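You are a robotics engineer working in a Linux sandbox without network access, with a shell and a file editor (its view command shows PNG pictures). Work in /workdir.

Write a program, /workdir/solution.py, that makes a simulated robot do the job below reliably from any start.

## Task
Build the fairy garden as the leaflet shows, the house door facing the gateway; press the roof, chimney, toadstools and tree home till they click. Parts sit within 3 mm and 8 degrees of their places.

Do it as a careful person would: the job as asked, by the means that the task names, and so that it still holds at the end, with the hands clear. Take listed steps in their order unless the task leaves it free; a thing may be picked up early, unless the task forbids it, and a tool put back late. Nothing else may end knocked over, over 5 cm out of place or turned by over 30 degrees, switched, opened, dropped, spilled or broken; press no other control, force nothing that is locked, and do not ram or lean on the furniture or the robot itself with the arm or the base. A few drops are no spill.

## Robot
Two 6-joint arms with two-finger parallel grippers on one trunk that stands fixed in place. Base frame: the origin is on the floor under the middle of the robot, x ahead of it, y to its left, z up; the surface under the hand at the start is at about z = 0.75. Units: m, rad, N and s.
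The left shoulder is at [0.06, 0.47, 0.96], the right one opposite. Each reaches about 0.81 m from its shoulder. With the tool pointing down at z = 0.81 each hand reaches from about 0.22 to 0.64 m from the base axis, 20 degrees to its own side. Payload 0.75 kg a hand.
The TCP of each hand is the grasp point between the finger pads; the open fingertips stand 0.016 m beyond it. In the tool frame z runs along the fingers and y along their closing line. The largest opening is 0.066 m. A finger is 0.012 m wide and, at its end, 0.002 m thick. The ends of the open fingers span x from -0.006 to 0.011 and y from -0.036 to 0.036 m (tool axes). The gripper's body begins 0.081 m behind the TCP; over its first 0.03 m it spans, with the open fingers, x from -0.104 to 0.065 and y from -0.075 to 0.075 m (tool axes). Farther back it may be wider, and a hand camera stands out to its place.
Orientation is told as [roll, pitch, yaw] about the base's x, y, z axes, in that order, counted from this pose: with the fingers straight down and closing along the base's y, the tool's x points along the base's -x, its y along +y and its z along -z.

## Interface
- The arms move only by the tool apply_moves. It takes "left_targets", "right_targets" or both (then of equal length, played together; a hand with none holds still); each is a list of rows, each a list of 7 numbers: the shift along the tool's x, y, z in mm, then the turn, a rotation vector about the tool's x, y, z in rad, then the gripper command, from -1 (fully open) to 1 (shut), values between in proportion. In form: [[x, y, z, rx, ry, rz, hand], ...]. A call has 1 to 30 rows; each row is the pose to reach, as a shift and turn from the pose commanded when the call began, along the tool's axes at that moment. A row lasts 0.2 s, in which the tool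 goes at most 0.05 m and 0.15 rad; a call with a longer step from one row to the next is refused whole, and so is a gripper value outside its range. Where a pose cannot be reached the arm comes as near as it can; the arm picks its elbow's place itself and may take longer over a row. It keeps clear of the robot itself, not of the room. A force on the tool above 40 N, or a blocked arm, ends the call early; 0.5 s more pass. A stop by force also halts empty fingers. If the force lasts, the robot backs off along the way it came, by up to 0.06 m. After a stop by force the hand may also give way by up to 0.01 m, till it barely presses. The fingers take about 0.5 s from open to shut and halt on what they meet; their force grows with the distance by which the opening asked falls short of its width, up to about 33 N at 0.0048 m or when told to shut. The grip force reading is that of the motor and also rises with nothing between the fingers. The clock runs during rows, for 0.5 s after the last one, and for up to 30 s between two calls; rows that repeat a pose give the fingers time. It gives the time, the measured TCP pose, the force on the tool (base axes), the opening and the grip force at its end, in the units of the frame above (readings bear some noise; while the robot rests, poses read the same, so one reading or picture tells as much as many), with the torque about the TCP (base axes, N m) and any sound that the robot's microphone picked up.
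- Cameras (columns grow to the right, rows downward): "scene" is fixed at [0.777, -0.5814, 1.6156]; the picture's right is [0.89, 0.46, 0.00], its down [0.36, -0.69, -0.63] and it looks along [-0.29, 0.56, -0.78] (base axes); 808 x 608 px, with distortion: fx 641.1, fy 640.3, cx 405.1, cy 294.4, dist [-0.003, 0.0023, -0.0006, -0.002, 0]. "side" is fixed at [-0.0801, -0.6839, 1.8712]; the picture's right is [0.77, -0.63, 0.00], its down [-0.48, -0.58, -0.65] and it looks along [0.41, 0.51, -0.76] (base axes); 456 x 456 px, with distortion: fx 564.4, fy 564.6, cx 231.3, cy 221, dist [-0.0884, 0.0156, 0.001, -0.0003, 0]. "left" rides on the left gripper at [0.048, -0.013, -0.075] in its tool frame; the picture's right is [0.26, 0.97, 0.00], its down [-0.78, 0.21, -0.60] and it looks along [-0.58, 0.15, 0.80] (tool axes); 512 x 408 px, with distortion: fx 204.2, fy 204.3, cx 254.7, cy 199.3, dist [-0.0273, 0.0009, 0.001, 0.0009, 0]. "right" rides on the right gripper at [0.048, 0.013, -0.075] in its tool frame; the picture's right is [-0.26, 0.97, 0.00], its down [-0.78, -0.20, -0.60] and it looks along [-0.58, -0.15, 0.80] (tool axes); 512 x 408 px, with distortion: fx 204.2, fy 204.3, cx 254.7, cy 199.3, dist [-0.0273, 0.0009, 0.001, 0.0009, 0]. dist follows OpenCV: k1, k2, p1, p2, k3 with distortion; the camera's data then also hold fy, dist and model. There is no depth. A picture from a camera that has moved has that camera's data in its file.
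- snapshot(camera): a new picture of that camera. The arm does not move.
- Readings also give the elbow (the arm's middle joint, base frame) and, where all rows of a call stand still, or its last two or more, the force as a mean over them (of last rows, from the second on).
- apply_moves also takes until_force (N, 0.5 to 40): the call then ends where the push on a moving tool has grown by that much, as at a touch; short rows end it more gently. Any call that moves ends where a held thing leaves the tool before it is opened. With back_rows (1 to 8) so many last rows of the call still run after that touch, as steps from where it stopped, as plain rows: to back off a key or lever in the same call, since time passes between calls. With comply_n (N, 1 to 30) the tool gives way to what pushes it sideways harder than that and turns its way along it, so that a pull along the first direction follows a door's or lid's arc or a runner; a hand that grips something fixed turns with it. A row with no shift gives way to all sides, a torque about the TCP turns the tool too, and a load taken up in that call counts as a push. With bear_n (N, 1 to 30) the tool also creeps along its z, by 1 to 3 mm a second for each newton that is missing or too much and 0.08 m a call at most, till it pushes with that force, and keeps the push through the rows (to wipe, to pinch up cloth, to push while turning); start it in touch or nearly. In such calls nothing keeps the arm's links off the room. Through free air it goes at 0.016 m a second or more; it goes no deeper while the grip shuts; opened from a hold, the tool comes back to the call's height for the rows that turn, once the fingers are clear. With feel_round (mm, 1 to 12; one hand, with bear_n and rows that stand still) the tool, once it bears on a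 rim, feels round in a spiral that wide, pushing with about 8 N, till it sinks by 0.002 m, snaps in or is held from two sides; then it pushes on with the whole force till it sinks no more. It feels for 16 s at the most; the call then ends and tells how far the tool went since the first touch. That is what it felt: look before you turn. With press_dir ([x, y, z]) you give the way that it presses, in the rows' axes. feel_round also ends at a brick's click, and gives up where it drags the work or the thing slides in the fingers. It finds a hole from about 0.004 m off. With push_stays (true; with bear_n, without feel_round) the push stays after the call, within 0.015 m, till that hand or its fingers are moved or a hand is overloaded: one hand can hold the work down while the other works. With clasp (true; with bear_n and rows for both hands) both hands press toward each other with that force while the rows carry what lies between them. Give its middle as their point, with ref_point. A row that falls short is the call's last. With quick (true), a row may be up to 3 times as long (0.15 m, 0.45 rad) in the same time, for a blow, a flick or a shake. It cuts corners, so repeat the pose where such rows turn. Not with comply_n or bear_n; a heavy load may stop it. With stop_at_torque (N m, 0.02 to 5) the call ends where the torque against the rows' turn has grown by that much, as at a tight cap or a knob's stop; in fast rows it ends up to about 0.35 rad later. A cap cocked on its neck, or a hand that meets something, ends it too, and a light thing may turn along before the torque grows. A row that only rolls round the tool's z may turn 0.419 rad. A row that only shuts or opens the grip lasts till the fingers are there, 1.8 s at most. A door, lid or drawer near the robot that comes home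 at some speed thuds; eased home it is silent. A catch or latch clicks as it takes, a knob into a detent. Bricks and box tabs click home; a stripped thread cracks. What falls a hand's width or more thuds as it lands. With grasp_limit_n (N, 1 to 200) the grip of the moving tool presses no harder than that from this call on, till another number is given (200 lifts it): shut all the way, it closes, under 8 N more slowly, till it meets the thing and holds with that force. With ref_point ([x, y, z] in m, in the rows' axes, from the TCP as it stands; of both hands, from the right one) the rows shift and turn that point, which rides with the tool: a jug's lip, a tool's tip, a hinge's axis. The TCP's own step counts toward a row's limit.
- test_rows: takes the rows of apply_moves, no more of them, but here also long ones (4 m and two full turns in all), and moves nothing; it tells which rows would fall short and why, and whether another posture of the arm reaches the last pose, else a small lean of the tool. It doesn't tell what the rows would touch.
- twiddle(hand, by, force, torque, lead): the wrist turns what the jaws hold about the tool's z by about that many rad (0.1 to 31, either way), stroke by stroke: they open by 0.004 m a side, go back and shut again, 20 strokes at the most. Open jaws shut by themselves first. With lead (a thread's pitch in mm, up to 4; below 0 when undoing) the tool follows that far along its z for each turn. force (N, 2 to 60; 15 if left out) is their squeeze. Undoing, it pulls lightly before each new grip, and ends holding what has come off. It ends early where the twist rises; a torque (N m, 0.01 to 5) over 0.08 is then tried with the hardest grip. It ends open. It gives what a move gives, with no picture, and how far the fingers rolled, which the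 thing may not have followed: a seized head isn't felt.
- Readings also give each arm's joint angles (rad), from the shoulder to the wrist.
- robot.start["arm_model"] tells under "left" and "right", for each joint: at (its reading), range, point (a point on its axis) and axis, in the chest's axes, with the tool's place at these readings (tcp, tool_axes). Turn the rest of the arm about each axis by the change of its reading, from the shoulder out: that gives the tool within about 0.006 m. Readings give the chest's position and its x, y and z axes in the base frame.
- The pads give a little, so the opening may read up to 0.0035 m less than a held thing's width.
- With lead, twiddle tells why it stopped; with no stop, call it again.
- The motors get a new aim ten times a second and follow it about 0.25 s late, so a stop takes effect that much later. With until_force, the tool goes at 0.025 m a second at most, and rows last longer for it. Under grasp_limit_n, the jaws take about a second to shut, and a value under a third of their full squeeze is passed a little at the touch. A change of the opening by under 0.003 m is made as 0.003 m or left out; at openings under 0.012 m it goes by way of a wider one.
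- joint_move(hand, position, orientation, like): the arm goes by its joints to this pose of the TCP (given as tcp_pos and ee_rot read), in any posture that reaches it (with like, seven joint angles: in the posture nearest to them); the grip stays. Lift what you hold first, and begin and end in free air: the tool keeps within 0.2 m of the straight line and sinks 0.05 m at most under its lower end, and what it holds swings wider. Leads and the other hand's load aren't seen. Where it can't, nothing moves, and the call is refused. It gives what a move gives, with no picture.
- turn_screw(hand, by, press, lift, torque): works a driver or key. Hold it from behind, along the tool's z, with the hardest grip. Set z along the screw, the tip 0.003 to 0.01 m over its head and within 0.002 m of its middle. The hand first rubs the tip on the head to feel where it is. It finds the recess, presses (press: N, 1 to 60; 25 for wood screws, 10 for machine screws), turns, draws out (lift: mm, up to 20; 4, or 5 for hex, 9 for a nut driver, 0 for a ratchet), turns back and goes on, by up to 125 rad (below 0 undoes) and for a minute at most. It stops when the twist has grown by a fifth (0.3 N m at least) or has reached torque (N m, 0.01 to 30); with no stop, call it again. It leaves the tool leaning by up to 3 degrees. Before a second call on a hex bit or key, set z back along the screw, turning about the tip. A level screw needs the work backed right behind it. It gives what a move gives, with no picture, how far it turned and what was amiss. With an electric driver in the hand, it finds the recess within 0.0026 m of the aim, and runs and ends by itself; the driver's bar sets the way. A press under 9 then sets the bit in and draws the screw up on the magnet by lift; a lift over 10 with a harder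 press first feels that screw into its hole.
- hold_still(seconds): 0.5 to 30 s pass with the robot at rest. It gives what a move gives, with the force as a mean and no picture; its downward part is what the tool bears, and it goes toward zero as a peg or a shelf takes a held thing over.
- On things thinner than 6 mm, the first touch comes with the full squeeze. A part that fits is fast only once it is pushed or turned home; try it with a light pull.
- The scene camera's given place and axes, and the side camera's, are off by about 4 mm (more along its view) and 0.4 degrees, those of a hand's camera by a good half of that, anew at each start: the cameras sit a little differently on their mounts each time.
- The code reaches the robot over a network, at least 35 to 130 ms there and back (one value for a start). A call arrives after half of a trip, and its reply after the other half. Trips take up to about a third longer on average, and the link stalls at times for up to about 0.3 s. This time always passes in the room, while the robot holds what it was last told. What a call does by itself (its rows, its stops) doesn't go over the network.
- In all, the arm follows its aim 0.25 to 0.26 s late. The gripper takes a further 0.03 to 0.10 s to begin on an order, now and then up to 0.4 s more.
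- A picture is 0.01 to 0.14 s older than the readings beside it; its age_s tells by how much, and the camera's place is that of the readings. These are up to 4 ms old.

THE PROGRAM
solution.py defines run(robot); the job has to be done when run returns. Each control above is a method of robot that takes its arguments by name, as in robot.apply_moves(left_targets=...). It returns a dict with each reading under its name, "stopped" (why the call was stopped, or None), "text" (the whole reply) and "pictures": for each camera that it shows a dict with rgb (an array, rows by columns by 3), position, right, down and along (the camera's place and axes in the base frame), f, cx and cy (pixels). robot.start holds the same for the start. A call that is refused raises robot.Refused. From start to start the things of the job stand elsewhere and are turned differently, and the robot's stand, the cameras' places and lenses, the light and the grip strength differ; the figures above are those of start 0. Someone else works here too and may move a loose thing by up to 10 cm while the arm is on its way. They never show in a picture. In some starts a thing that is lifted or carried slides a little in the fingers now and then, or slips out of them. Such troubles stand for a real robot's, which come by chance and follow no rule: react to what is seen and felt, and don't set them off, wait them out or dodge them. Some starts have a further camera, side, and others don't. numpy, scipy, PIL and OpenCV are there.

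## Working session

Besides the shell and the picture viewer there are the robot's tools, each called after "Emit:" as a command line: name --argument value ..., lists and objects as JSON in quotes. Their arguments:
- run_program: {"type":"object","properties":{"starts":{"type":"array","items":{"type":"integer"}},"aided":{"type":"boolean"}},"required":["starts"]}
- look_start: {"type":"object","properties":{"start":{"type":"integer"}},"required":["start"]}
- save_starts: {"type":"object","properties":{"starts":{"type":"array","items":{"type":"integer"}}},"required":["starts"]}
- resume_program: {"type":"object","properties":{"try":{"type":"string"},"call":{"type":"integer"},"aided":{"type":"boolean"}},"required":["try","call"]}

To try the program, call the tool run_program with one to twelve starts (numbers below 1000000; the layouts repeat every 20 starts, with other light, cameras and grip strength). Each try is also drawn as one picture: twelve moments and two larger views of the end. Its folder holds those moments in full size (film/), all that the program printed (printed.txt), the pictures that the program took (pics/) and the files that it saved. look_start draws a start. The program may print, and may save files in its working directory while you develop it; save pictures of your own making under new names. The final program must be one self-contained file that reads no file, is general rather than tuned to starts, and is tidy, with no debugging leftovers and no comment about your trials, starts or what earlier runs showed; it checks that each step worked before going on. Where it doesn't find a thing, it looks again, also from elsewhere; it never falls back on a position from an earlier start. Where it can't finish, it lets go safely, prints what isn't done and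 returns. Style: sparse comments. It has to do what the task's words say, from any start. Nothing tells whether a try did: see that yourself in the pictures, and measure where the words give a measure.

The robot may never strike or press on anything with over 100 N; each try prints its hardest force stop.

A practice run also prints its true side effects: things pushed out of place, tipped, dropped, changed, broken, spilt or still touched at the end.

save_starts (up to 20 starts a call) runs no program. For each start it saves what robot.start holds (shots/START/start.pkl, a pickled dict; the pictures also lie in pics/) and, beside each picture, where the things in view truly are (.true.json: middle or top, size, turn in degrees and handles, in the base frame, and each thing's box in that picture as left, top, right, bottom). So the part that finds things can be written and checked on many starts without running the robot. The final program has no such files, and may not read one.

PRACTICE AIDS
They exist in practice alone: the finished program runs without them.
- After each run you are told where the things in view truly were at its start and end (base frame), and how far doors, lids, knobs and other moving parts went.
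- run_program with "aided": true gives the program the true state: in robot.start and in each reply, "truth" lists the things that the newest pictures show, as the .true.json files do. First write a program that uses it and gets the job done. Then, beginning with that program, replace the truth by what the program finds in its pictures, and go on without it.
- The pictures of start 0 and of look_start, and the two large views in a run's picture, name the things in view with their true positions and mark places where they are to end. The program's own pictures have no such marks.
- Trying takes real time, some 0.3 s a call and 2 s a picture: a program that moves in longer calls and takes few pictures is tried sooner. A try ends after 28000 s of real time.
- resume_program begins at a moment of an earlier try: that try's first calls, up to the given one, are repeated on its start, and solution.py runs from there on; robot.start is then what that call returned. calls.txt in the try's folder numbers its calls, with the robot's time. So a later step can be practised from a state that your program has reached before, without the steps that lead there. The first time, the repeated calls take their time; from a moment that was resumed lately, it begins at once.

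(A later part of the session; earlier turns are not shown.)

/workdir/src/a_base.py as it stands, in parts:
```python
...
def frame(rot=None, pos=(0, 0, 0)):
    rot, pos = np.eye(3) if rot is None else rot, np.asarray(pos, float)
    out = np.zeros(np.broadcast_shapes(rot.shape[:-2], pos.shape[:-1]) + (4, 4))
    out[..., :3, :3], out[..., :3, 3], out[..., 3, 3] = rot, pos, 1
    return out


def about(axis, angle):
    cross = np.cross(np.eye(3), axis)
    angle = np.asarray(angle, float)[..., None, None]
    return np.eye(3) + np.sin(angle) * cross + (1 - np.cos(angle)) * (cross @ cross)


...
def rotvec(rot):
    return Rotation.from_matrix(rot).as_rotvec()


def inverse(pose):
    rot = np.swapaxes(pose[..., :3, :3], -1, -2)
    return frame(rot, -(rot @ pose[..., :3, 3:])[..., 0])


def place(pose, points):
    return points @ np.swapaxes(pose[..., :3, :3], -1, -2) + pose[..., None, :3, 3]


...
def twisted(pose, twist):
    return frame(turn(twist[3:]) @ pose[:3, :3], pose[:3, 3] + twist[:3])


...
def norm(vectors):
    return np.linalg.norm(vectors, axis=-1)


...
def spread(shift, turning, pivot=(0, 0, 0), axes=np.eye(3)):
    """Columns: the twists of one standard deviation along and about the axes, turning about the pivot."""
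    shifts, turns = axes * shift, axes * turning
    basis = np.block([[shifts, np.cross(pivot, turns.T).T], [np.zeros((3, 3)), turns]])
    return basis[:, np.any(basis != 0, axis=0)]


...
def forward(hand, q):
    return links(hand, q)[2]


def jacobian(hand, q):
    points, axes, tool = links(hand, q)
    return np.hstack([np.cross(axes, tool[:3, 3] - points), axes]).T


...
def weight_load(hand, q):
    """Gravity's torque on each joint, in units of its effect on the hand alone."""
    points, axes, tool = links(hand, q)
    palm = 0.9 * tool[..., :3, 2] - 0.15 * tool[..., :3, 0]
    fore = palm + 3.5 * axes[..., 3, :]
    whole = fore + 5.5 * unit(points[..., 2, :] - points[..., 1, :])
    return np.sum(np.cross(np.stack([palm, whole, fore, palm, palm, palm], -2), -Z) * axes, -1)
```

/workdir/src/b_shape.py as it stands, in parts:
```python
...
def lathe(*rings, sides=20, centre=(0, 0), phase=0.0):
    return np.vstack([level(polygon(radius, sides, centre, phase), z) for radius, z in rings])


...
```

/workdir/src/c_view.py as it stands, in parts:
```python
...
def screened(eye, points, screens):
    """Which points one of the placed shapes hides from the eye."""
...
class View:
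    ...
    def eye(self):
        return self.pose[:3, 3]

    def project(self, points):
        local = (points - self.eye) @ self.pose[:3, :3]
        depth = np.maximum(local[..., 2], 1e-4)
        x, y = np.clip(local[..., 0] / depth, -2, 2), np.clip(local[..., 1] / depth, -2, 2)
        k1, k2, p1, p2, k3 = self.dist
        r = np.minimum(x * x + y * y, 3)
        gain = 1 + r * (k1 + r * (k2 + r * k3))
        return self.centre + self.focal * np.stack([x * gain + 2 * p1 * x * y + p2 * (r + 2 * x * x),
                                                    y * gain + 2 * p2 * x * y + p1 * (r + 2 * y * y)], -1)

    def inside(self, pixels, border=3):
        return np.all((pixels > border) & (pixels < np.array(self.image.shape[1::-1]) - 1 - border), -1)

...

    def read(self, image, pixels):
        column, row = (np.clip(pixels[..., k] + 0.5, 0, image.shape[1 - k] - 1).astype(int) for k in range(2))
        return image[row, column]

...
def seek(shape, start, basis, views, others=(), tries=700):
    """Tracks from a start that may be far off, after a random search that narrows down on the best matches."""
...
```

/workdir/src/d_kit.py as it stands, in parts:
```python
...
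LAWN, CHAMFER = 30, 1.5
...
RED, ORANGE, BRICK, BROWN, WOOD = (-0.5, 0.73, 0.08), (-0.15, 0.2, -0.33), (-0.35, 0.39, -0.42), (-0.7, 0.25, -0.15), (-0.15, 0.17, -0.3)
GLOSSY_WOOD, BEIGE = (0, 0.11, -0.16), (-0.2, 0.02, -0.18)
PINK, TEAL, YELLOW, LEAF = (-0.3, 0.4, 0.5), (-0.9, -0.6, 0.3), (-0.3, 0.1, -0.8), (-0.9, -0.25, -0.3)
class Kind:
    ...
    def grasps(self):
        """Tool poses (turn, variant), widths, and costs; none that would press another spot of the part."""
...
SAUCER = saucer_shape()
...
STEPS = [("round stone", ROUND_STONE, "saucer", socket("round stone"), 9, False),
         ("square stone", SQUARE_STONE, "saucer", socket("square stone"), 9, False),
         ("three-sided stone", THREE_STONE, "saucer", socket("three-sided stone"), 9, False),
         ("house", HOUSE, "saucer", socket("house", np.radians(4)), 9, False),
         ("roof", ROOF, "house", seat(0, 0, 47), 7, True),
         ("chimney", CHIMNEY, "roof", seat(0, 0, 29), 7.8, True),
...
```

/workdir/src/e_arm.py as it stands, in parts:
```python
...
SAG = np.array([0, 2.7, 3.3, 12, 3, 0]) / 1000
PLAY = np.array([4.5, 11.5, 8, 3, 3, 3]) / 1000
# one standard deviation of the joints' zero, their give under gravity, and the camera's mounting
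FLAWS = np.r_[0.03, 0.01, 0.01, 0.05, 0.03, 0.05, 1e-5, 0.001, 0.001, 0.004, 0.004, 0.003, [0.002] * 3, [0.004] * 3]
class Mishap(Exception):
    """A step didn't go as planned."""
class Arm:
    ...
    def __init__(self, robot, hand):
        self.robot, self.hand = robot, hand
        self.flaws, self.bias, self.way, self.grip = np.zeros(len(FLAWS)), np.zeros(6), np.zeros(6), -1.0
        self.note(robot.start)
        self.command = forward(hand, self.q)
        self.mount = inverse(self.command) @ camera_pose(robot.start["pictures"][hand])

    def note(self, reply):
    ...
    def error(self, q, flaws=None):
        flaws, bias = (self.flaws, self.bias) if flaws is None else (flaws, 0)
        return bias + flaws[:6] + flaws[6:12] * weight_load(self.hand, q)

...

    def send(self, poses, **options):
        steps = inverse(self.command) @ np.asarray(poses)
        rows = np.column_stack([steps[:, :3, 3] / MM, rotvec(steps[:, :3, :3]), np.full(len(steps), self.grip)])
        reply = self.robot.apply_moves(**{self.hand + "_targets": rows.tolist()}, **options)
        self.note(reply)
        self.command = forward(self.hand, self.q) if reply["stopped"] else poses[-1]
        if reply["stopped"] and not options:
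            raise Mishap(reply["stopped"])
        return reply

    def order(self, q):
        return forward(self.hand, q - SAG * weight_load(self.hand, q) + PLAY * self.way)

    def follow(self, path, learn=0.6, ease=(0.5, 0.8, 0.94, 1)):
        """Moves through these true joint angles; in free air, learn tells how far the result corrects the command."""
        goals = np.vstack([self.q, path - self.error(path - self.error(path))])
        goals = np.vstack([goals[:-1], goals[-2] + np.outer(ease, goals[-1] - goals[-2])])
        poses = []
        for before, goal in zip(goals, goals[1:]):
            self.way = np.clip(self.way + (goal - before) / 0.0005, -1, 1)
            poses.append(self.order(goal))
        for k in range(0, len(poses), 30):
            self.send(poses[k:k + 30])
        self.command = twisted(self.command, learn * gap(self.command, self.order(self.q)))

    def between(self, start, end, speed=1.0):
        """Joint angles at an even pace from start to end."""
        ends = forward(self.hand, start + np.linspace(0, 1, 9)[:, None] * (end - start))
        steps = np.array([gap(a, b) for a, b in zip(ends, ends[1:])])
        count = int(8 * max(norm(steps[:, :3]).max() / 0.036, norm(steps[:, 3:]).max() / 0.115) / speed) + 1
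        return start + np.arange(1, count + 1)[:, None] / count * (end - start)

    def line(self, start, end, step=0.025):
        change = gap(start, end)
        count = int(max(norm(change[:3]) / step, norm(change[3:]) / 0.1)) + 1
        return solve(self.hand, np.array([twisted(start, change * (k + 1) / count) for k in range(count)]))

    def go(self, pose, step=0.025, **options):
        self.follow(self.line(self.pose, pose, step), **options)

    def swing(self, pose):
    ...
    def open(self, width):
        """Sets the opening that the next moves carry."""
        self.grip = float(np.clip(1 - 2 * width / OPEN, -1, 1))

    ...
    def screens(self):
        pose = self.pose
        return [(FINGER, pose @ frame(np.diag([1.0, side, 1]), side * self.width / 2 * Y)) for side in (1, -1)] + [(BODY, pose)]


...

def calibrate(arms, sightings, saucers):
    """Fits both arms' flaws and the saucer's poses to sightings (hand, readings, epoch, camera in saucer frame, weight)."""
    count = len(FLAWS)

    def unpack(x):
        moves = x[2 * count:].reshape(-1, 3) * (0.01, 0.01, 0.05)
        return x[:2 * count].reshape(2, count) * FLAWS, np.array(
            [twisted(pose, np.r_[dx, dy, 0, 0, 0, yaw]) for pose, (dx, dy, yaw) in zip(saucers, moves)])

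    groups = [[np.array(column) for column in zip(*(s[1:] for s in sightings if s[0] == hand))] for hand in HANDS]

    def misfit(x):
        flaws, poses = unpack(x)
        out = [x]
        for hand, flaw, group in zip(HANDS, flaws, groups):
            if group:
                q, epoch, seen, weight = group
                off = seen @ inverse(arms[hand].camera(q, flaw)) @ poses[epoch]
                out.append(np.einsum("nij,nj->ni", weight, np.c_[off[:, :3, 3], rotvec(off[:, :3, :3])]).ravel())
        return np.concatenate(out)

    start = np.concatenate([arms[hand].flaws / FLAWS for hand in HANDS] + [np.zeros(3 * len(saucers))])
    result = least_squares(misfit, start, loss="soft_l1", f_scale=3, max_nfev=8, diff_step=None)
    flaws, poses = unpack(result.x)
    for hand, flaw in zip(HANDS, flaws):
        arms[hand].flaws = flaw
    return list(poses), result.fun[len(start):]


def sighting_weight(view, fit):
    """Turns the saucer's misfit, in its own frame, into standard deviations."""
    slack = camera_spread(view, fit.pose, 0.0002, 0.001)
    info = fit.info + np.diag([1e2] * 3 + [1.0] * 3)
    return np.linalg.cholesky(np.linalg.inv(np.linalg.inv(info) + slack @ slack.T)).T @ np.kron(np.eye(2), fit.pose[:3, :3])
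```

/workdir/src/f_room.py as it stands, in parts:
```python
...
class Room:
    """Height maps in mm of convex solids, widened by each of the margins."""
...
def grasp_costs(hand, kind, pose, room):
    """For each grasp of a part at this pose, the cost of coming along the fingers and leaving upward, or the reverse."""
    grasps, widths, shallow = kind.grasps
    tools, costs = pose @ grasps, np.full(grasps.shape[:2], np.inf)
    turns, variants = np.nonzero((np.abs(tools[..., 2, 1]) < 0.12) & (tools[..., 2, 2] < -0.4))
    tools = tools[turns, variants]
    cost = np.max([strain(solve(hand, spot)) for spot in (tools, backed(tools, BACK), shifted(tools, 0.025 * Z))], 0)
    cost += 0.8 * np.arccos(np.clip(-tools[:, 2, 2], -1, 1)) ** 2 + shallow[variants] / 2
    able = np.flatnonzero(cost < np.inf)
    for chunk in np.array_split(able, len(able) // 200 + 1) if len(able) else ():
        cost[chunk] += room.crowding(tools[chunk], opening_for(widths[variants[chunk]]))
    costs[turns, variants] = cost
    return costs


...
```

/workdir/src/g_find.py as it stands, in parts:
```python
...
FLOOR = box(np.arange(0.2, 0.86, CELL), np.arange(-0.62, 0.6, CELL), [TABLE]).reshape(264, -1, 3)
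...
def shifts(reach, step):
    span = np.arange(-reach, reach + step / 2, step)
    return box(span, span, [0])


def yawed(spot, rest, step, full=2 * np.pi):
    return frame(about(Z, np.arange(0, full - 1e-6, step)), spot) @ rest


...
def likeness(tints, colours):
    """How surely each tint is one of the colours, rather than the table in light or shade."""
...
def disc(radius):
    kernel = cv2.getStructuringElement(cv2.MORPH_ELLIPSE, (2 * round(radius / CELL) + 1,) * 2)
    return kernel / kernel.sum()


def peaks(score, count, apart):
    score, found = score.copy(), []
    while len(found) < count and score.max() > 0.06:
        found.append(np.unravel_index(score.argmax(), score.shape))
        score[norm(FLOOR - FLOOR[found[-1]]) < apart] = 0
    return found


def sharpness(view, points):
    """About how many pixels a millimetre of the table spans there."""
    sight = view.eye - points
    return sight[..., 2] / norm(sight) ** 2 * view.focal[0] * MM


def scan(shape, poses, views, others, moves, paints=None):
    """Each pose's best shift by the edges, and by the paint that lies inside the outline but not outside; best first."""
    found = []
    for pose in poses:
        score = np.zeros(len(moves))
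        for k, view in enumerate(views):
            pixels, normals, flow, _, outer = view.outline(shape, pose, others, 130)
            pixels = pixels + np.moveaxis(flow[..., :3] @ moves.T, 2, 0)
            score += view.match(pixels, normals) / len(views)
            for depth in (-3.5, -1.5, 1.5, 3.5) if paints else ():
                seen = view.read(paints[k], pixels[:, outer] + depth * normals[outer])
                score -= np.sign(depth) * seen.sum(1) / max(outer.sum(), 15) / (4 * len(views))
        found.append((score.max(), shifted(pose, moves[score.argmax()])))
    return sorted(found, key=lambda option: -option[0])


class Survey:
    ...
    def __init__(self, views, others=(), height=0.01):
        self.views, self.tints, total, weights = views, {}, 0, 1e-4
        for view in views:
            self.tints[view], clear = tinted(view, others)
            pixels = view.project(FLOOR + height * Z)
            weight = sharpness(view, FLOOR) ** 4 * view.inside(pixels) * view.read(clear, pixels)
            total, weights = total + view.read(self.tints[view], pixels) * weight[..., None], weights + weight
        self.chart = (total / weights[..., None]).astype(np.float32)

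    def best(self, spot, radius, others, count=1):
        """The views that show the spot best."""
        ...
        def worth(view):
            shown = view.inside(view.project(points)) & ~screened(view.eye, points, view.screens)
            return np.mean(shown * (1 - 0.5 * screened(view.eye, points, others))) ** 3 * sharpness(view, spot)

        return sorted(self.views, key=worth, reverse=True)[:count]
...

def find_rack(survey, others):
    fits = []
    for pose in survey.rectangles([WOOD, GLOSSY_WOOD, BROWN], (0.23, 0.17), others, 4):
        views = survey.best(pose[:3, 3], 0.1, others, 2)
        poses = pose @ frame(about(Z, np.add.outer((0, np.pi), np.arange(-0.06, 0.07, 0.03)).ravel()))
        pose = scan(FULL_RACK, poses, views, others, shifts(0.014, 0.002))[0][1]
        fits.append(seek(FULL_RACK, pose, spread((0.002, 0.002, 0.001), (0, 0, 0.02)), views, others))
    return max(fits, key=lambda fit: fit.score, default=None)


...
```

View /workdir/v/b.png

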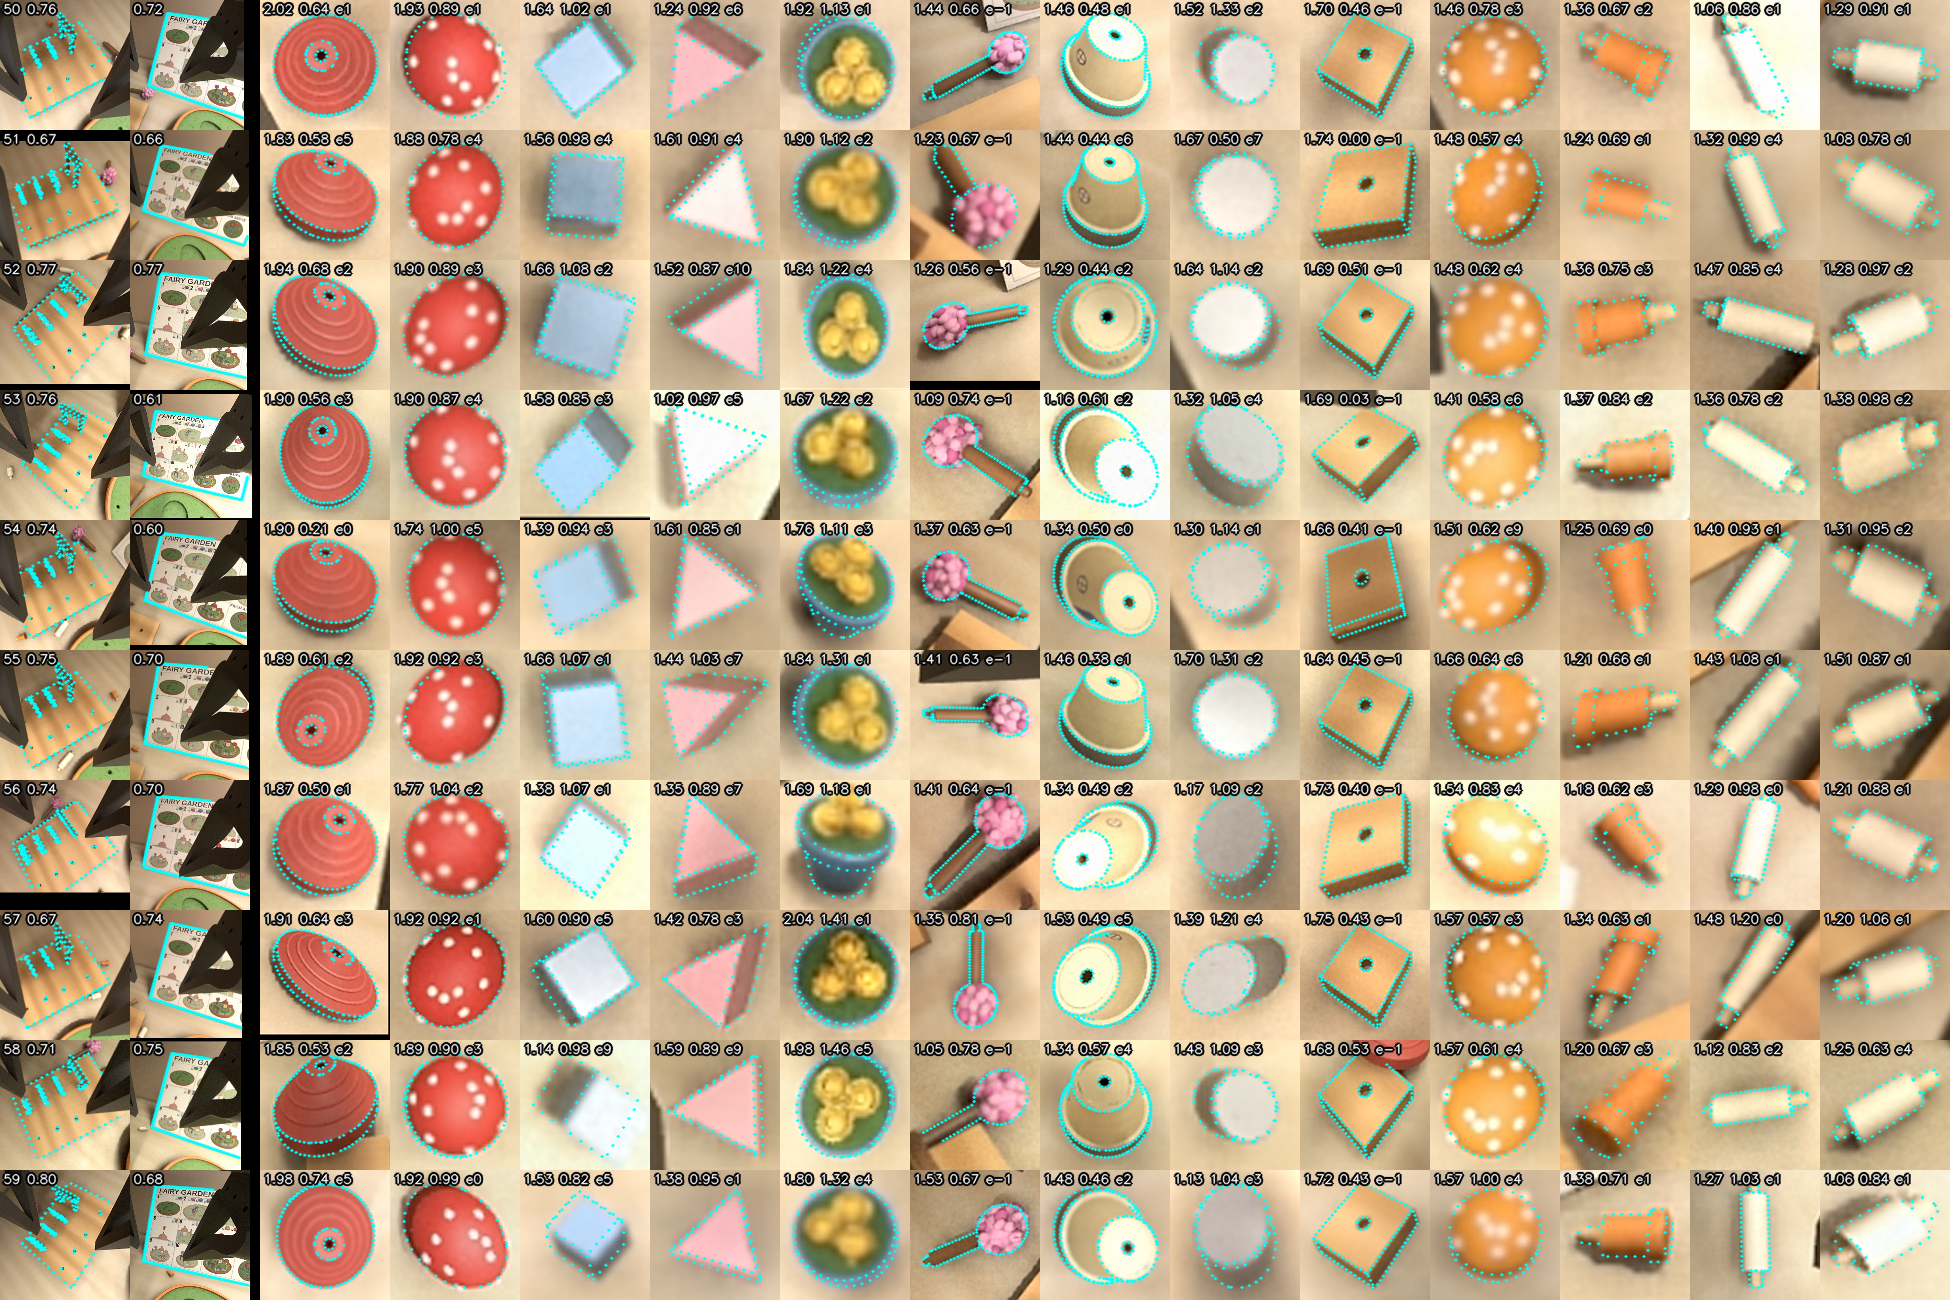

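```bash
cd /workdir && python - <<'EOF'
p='/workdir/src/c_view.py'; s=open(p).read()
s=s.replace('''    def project(self, points):''','''    def move(self, pose, riding=0):
        """Sets the camera's pose; so many of the screens ride with it."""
        self.screens[:riding] = [(shape, pose @ inverse(self.pose) @ spot) for shape, spot in self.screens[:riding]]
        self.pose = pose

    def project(self, points):''')
s=s.replace('''    def read(self, image, pixels):''','''    def read(self, image, pixels):''')
open(p,'w').write(s)

p='/workdir/src/e_arm.py'; s=open(p).read()
s=s.replace('''# one standard deviation of the joints' zero''','''STIFFNESS = np.array([72, 230, 235, 37, 68, 11])
# one standard deviation of the joints' zero''')
a=s.index('    def send('); b=s.index('    def between(')
s=s[:a]+'''    def send(self, poses, **options):
        if not np.all(np.isfinite(poses)):
            raise Mishap("out of reach")
        steps = inverse(self.command) @ np.asarray(poses)
        rows = np.column_stack([steps[:, :3, 3] / MM, rotvec(steps[:, :3, :3]), np.full(len(steps), self.grip)])
        try:
            reply = self.robot.apply_moves(**{self.hand + "_targets": rows.tolist()}, **options)
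        except self.robot.Refused as refusal:
            raise Mishap(str(refusal)) from refusal
        self.note(reply)
        self.command = forward(self.hand, self.q) if reply["stopped"] else poses[-1]
        if reply["stopped"]:
            raise Mishap(reply["stopped"])

    def order(self, q):
        return forward(self.hand, q - SAG * weight_load(self.hand, q) + PLAY * self.way)

    def follow(self, path, learn=0.6, ease=(0.5, 0.8, 0.94, 1), forces=np.zeros((1, 3))):
        """Moves through these true joint angles, leaning on with the forces, which are spread over the rows.

        In free air, learn tells how far the result corrects the command."""
        if not np.all(np.isfinite(path)):
            raise Mishap("out of reach")
        goals = np.vstack([self.q, path - self.error(path - self.error(path))])
        goals = np.vstack([goals[:-1], goals[-2] + np.outer(ease, goals[-1] - goals[-2])])
        give, poses = forces @ jacobian(self.hand, self.q)[:3] / STIFFNESS, []
        for k, (before, goal) in enumerate(zip(goals, goals[1:])):
            self.way = np.clip(self.way + (goal - before) / 0.0005, -1, 1)
            poses.append(self.order(goal + give[min(k, len(give) - 1)]))
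        for k in range(0, len(poses), 30):
            self.send(poses[k:k + 30])
        self.command = twisted(self.command, learn * gap(self.command, self.order(self.q)))

    def relax(self):
        """Stays put, and no longer leans on anything."""
        self.way = np.zeros(6)
        change = gap(self.command, self.order(self.q))
        count = int(norm(change[:3]) / 0.012) + 1
        self.send([twisted(self.command, change * (k + 1) / count) for k in range(count)])

'''+s[b:]
s=s.replace('''    def between(self, start, end, speed=1.0):
        """Joint angles at an even pace from start to end."""
''','''    def between(self, start, end, speed=1.0):
        """Joint angles at an even pace from start to end."""
        if not np.all(np.isfinite(end)):
            raise Mishap("out of reach")
''')
s=s.replace("self.note(robot.start)\n","self.note(robot.start)\n")
a=s.index('def calibrate('); 
s=s[:a]+s[a:].replace("saucers","marks").replace("the saucer's poses to sightings (hand, readings, epoch, camera in saucer frame, weight)","the landmarks' poses to sightings (hand, readings, landmark, camera in its frame, weight)").replace("epoch","mark").replace("the saucer's misfit","a landmark's misfit").replace(", diff_step=None","")
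open(p,'w').write(s)

p='/workdir/src/f_room.py'; s=open(p).read()
s=s.replace("(np.abs(tools[..., 2, 1]) < 0.12)","(np.abs(tools[..., 2, 1]) < 0.3)").replace("** 2 + shallow[variants] / 2","** 2 + 4 * np.abs(tools[:, 2, 1]) + shallow[variants] / 2")
open(p,'w').write(s)

p='/workdir/src/g_find.py'; s=open(p).read()
s=s.replace("weight = sharpness(view, FLOOR) ** 4 * view.inside(pixels) * view.read(clear, pixels)","weight = (sharpness(view, FLOOR) * unglared(view, pixels)) ** 4 * view.inside(pixels) * view.read(clear, pixels)")
s=s.replace('''def scan(''','''def unglared(view, pixels):
    return np.interp(view.read(cv2.blur(view.image[..., 1], (15, 15)), pixels), (225, 252), (1, 0.45))


def scan(''')
s=s.replace('''            shown = view.inside(view.project(points)) & ~screened(view.eye, points, view.screens)
            return np.mean(shown * (1 - 0.5 * screened(view.eye, points, others))) ** 3 * sharpness(view, spot)
''','''            pixels = view.project(points)
            shown = (view.inside(pixels) & ~screened(view.eye, points, view.screens)) * (1 - 0.5 * screened(view.eye, points, others))
            return shown.mean() ** 3 * sharpness(view, spot) * unglared(view, pixels).mean()
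''')
s=s.replace('''def find_rack(''','''def find_saucer(survey, others=()):
    """Fits the saucer to the round patch of green: the fit, and the view in which it was made."""
    for cell in peaks(cv2.filter2D(likeness(survey.chart, [GRASS]), -1, disc(0.12)) * (FLOOR[..., 0] < 0.72), 1, 0):
        view, = survey.best(FLOOR[cell], 0.1, others)
        found = scan(SAUCER, yawed(FLOOR[cell], np.eye(4), 0.07), [view], others, shifts(0.024, 0.003))
        basis = spread((0.004, 0.004, 0.006), (0.04, 0.04, 0.03), LAWN * MM * Z)
        return max((seek(SAUCER, pose, basis, [view], others) for _, pose in found[:5]), key=lambda fit: fit.score), view
    return None, None


def find_rack(''')
open(p,'w').write(s)
p='/workdir/src/d_kit.py'; s=open(p).read()
s=s.replace("GLOSSY_WOOD, BEIGE = (0, 0.11, -0.16), (-0.2, 0.02, -0.18)","GLOSSY_WOOD, BEIGE, GRASS = (0, 0.11, -0.16), (-0.2, 0.02, -0.18), (-0.4, -0.4, -0.39)")
open(p,'w').write(s)
EOF
cat > dev/spot.py <<'EOF'
from src import *
HAND={n:('left' if any(w in n for w in ('stalk','chim','tree','fence','gate')) else 'right') for n,*_ in STEPS}
print([n[:6] for n,*_ in STEPS])
for yaw in (-90,179):
  for x,y in ((0.345,-0.02),(0.345,0.01),(0.345,0.04),(0.345,0.07),(0.37,0.02),(0.42,0.02)):
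    S=frame(about(Z,np.radians(yaw)),(x,y,TABLE)); P={'saucer':S}; solids=[place(S,lathe((127,LAWN),sides=32)*MM)]; out=[]
    for n,k,base,st,*_ in STEPS:
        P[n]=P[base]@st; c=grasp_costs(HAND[n],k,P[n],Room(solids)); tools=P[n]@k.grasps[0]; tilt=np.degrees(np.arccos(np.clip(-tools[...,2,2],-1,1)))
        if k.rests[0][2,2]<0.5 and 'fence' not in n and 'gate' not in n: c=np.where(tilt>38,c,np.inf)
        if n=='gateway': c=c[:1]
        i=np.unravel_index(c.argmin(),c.shape); out.append(f'{c[i]:4.1f}/{tilt[i]:2.0f}'); solids+=[place(P[n],p) for p in k.shape.pieces]
    print(yaw,x,y,' '.join(out))
EOF
cd dev && time python spot.py
```

```text
['round ', 'square', 'three-', 'house', 'roof', 'chimne', 'tall s', 'short ', 'red ca', 'orange', 'flower', 'tree', 'fence ', 'fence ', 'fence ', 'gatewa']
-90 0.345 -0.02  0.0/ 0  0.0/ 0  0.0/ 0  0.0/10  0.2/10  0.4/40  1.1/45  0.5/40  0.0/ 0  0.0/ 0  0.0/ 0  0.5/40  0.1/15  0.7/40  0.0/ 0  0.0/ 0
-90 0.345 0.01  0.1/10  0.0/ 0  0.0/ 0  0.1/15  0.3/15  0.4/40  1.0/45  0.4/40  0.0/ 5  0.0/ 0  0.0/ 0  0.5/40  0.0/ 5  0.2/25  0.0/ 0  0.0/ 0
-90 0.345 0.04  0.1/15  0.2/20  0.0/ 0  0.2/25  0.4/25  0.4/40  0.5/45  0.4/40  0.0/10  0.0/ 0  0.0/ 0  0.5/40  0.0/ 0  0.1/15  0.0/ 0  0.0/ 0
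-90 0.345 0.07  0.2/20  0.8/15  0.1/10  0.2/30  0.5/30  0.4/40  0.4/40  0.4/40  0.1/15  0.0/ 5  0.0/ 5  0.5/40  0.0/ 0  0.0/ 5  0.0/ 0  0.0/ 0
-90 0.37 0.02  0.1/15  0.1/15  0.0/ 0  0.1/20  0.4/20  0.4/40  1.0/45  0.4/40  0.0/10  0.0/ 0  0.0/ 0  0.5/40  0.0/ 5  0.2/25  0.0/ 0  0.0/ 0
-90 0.42 0.02  0.2/20  0.3/20  0.1/ 5  0.2/30  0.5/30  0.4/40  1.0/45  0.4/40  0.1/20  0.0/ 5  0.0/ 0  0.5/40  0.0/10  0.3/35  0.0/ 0  0.0/ 0
179 0.345 -0.02  0.0/ 0  0.1/ 5  0.2/20  0.0/ 0  0.1/ 0  0.4/40  0.4/40  0.4/40  0.0/ 0  0.0/ 0  0.0/ 0  0.5/40  0.0/ 0  0.0/ 0  0.0/ 5  0.1/15
179 0.345 0.01  0.1/ 5  0.1/15  0.4/25  0.0/ 0  0.1/ 0  0.4/40  0.4/40  0.4/40  0.0/ 0  0.0/ 0  0.0/ 5  0.5/40  0.0/ 0  0.0/ 0  0.0/ 0  0.1/15
179 0.345 0.04  0.1/10  0.2/20  1.3/20  0.0/ 0  0.1/ 0  0.4/40  0.4/40  0.4/40  0.0/ 0  0.0/ 0  0.0/10  0.5/40  0.0/ 0  0.0/ 0  0.0/ 0  0.1/20
179 0.345 0.07  0.2/20  0.5/25  1.7/30  0.0/ 5  0.1/ 5  0.4/40  0.4/40  0.4/40  0.0/ 0  0.0/ 0  0.1/20  0.5/40  0.0/ 0  0.0/ 0  0.0/ 0  0.1/20
179 0.37 0.02  0.1/10  0.2/20  1.2/20  0.0/ 0  0.1/ 0  0.4/40  0.4/40  0.4/40  0.0/ 0  0.0/ 0  0.0/10  0.5/40  0.0/ 0  0.0/ 0  0.0/ 0  0.1/20
179 0.42 0.02  0.2/20  0.6/30  1.6/25  0.0/10  0.2/10  0.4/40  0.4/40  0.4/40  0.0/ 0  0.0/ 0  0.1/15  0.5/40  0.0/ 0  0.0/ 0  0.0/10  0.2/20
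real	0m5.736s
user	0m5.259s
sys	0m0.577s
```

```bash
cd /workdir && wc -l src/*.py dev/*.py && cat src/a_base.py src/b_shape.py
```

```text
   137 src/a_base.py
   105 src/b_shape.py
   160 src/c_view.py
   207 src/d_kit.py
   183 src/e_arm.py
   114 src/f_room.py
   189 src/g_find.py
   101 src/h_job.py
    56 src/i_build.py
    22 dev/an.py
    30 dev/cal0.py
    21 dev/cal1.py
    23 dev/cal2.py
    25 dev/cal3.py
    27 dev/cam.py
    28 dev/cover.py
    19 dev/det.py
     2 dev/detshow.py
    29 dev/dyn0.py
    36 dev/dyn1.py
    33 dev/ex.py
    36 dev/ex2.py
    33 dev/exp1.py
    18 dev/exp2.py
    10 dev/exp3.py
    12 dev/hull.py
    47 dev/kin.py
    21 dev/parts0.py
    50 dev/parts1.py
    55 dev/rec.py
    35 dev/refine.py
    47 dev/sau0.py
    24 dev/sau1.py
    12 dev/spot.py
    30 dev/src.py
    16 dev/stiff.py
    37 dev/sv.py
     5 dev/t.py
  2035 total
"""Builds the fairy garden: finds the parts, pulls the saucer within reach and fits them in the leaflet's order."""
from functools import cached_property
from itertools import product

import cv2
import numpy as np
from scipy.optimize import least_squares
from scipy.spatial import ConvexHull, cKDTree
from scipy.spatial.transform import Rotation

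MM = 0.001
TABLE = 0.75
HANDS = ("left", "right")
X, Y, Z = np.eye(3)


# ---------------------------------------------------------------- poses

def frame(rot=None, pos=(0, 0, 0)):
    rot, pos = np.eye(3) if rot is None else rot, np.asarray(pos, float)
    out = np.zeros(np.broadcast_shapes(rot.shape[:-2], pos.shape[:-1]) + (4, 4))
    out[..., :3, :3], out[..., :3, 3], out[..., 3, 3] = rot, pos, 1
    return out


def about(axis, angle):
    cross = np.cross(np.eye(3), axis)
    angle = np.asarray(angle, float)[..., None, None]
    return np.eye(3) + np.sin(angle) * cross + (1 - np.cos(angle)) * (cross @ cross)


def turn(vector):
    return Rotation.from_rotvec(vector).as_matrix()


def rotvec(rot):
    return Rotation.from_matrix(rot).as_rotvec()


def inverse(pose):
    rot = np.swapaxes(pose[..., :3, :3], -1, -2)
    return frame(rot, -(rot @ pose[..., :3, 3:])[..., 0])


def place(pose, points):
    return points @ np.swapaxes(pose[..., :3, :3], -1, -2) + pose[..., None, :3, 3]


def shifted(pose, by):
    return frame(pose[..., :3, :3], pose[..., :3, 3] + by)


def twisted(pose, twist):
    return frame(turn(twist[3:]) @ pose[:3, :3], pose[:3, 3] + twist[:3])


def gap(pose, other):
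    return np.r_[other[:3, 3] - pose[:3, 3], rotvec(other[:3, :3] @ pose[:3, :3].T)]


def norm(vectors):
    return np.linalg.norm(vectors, axis=-1)


def unit(vectors):
    return vectors / np.maximum(norm(vectors), 1e-12)[..., None]


def heading(vector):
    return np.arctan2(vector[..., 1], vector[..., 0])


def wrap(angle):
    return (angle + np.pi) % (2 * np.pi) - np.pi


def spread(shift, turning, pivot=(0, 0, 0), axes=np.eye(3)):
    """Columns: the twists of one standard deviation along and about the axes, turning about the pivot."""
    shifts, turns = axes * shift, axes * turning
    basis = np.block([[shifts, np.cross(pivot, turns.T).T], [np.zeros((3, 3)), turns]])
    return basis[:, np.any(basis != 0, axis=0)]


# ---------------------------------------------------------------- kinematics

UPPER, FORE, PALM, BEND = 0.30585, 0.3, 0.19974, 0.19595
SHOULDER = {"left": np.array([0.06, 0.47, 0.96]), "right": np.array([0.06, -0.47, 0.96])}
DOWN = np.diag([-1.0, 1, -1])
FLANGE = about(Y, np.pi / 2)


def links(hand, q):
    """Points on the six joint axes, those axes, and the tool's pose."""
    waist = about(Z, q[..., 0])
    elbow = SHOULDER[hand] + (waist @ about(Y, q[..., 1] + BEND))[..., 2] * UPPER
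    fore = waist @ about(Y, q[..., 1] + q[..., 2] - np.pi / 2)
    wrist = elbow + fore[..., 0] * FORE
    rolled = fore @ about(X, q[..., 3])
    tool = rolled @ about(Y, q[..., 4]) @ about(X, q[..., 5]) @ FLANGE
    points = np.stack([SHOULDER[hand] + 0 * elbow] * 2 + [elbow] + [wrist] * 3, -2)
    axes = np.stack([waist[..., 2], waist[..., 1], waist[..., 1], fore[..., 0], rolled[..., 1], tool[..., 2]], -2)
    return points, axes, frame(tool, wrist + tool[..., 2] * PALM)


def forward(hand, q):
    return links(hand, q)[2]


def jacobian(hand, q):
    points, axes, tool = links(hand, q)
    return np.hstack([np.cross(axes, tool[:3, 3] - points), axes]).T


def solve(hand, pose):
    """Joint angles with the elbow up and the wrist unflipped; NaN out of reach."""
    wrist = pose[..., :3, 3] - pose[..., :3, 2] * PALM - SHOULDER[hand]
    reach, waist = norm(wrist), heading(wrist)
    slope = np.arccos(wrist[..., 2] / reach)
    with np.errstate(invalid="ignore"):
        upper = slope - np.arccos((UPPER ** 2 + reach ** 2 - FORE ** 2) / (2 * UPPER * reach))
        fore = slope + np.arccos((FORE ** 2 + reach ** 2 - UPPER ** 2) / (2 * FORE * reach))
    rest = about(Y, np.pi / 2 - fore) @ about(Z, -waist) @ pose[..., :3, :3] @ FLANGE.T
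    return np.stack([waist, upper - BEND, fore - upper + BEND, np.arctan2(rest[..., 1, 0], -rest[..., 2, 0]),
                     np.arccos(np.clip(rest[..., 0, 0], -1, 1)), np.arctan2(rest[..., 0, 1], rest[..., 0, 2])], -1)


def pointing(position, azimuth, tilt=0.0, roll=0.0):
    return frame(about(Z, azimuth) @ about(Y, -np.asarray(tilt)) @ DOWN @ about(Z, roll), position)


def weight_load(hand, q):
    """Gravity's torque on each joint, in units of its effect on the hand alone."""
    points, axes, tool = links(hand, q)
    palm = 0.9 * tool[..., :3, 2] - 0.15 * tool[..., :3, 0]
    fore = palm + 3.5 * axes[..., 3, :]
    whole = fore + 5.5 * unit(points[..., 2, :] - points[..., 1, :])
    return np.sum(np.cross(np.stack([palm, whole, fore, palm, palm, palm], -2), -Z) * axes, -1)


# ---------------------------------------------------------------- shapes (given in mm)

ANY, DARK, GREEN = range(3)


def polygon(radius, sides=20, centre=(0, 0), phase=0.0):
    angles = phase + np.arange(sides) * 2 * np.pi / sides
    return centre + radius * np.c_[np.cos(angles), np.sin(angles)]


def level(outline, z):
    return np.c_[outline, np.full(len(outline), z)]


def lathe(*rings, sides=20, centre=(0, 0), phase=0.0):
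    return np.vstack([level(polygon(radius, sides, centre, phase), z) for radius, z in rings])


def box(xs, ys, zs):
    return np.array(list(product(xs, ys, zs)), float)


def marks(outline, z, kind, outward=0.0, upward=1.0):
    """Edges round a level outline that show from where the normal (outward, upward) faces."""
    start = level(outline, z) * MM
    end = np.roll(start, -1, 0)
    out = unit(np.cross(end - start, Z))
    normal = outward * out + upward * Z
    return np.column_stack([start, end, normal, normal, out, np.ones(len(out)), np.full(len(out), kind)])


def painted(points, normals):
    """Edges round a dark patch; its points run anticlockwise as seen from outside."""
    start = points * MM
    end = np.roll(start, -1, 0)
    return np.column_stack([start, end, normals, normals, unit(np.cross(end - start, normals)),
                            np.ones(len(end)), np.full(len(end), DARK)])


def slab(lower, upper, step):
    """Points over the faces of a block between two level rectangles (xs, ys, z)."""
    corners = np.array([box(xs, ys, [z]) for xs, ys, z in (lower, upper)]).reshape(2, 2, 2, 3)
    counts = [int(np.abs(np.diff(corners, axis=k)).max() / step) + 2 for k in range(3)]
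    shares = np.array([s for s in product(*(np.linspace(0, 1, n) for n in counts)) if 0 in s or 1 in s])
    return np.einsum("ni,nj,nk,ijkl->nl", *(np.c_[1 - s, s] for s in shares.T), corners)


class Shape:
    """A union of convex pieces, with further marks on it."""

    def __init__(self, pieces, extra=(), plain=True):
        planes, edges = [], list(extra)
        for piece in pieces:
            hull = ConvexHull(piece * MM)
            normals = hull.equations[:, :3]
            face, corner = np.nonzero(hull.neighbors > np.arange(len(normals))[:, None])
            first, second = normals[face], normals[hull.neighbors[face, corner]]
            bend = np.sum(first * second, 1)
            ends = [hull.points[hull.simplices[face, (corner + k) % 3]] for k in (1, 2)]
            if plain:
                edges.append(np.column_stack([*ends, first, second, unit(first + second), bend < 0.75,
                                              np.full(len(bend), ANY)])[bend < 0.99999])
            planes.append(np.unique(hull.equations.round(6), axis=0))
        self.pieces = [piece * MM for piece in pieces]
        self.corners = np.vstack(self.pieces)
        self.middle = (self.corners.min(0) + self.corners.max(0)) / 2
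        self.radius = norm(self.corners - self.middle).max()
        self.planes = np.vstack(planes)
        self.starts = np.cumsum([0] + [len(p) for p in planes[:-1]])
        self.edges = np.vstack(edges)

    def depth(self, points):
        """How far each point lies inside."""
        return -np.maximum.reduceat(points @ self.planes[:, :3].T + self.planes[:, 3], self.starts, -1).min(-1)

    def crossed(self, origins, rays, near=0.0, far=1.0, margin=0.0):
        """Whether each origin + t * ray, near < t < far, passes through the shape."""
        height = (origins @ self.planes[:, :3].T + self.planes[:, 3] - margin).astype(np.float32)
        rate = (rays @ self.planes[:, :3].T).astype(np.float32)
        meet = -height / np.where(rate == 0, np.float32(1e-9), rate)
        enter = np.maximum.reduceat(np.where(rate < 0, meet, np.float32(near)), self.starts, 1)
        leave = np.minimum.reduceat(np.where(rate < 0, np.float32(far), meet), self.starts, 1)
        return np.any(np.maximum(enter, near) < np.minimum(leave, far), 1)

    def outline(self, eye, step, most):
        """Points on the edges that show from the eye: place, direction, outward side, kind, and if on the silhouette."""
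        start, end, first, second, out = (self.edges[:, k:k + 3] for k in range(0, 15, 3))
        sight = eye - start
        front = np.c_[np.sum(sight * first, 1), np.sum(sight * second, 1)] > 0
        rim = front[:, 0] != front[:, 1]
        shown = rim | front[:, 0] & (self.edges[:, 15] > 0)
        density = np.where(self.edges[:, 16] == GREEN, 0.2, 1)
        length = np.cumsum(shown * density * norm(np.cross(end - start, sight)) / np.sum(sight ** 2, 1))
        count = int(np.clip(length[-1] / step, 12, most))
        along = (np.arange(count) + 0.5) * length[-1] / count
        k = np.searchsorted(length, along)
        share = (length[k] - along) / np.maximum(np.diff(length, prepend=0)[k], 1e-12)
        points = end[k] + (start[k] - end[k]) * share[:, None]
        lifted = points + out[k] * 0.0002
        painted = np.all(first[k] == second[k], 1)
        seen = painted | ~self.crossed(lifted, eye - lifted)
        outer = rim[k] & ~self.crossed(lifted, lifted - eye)
        return [a[seen] for a in (points, unit(end - start)[k], out[k], self.edges[k, 16].astype(int), outer)]
```

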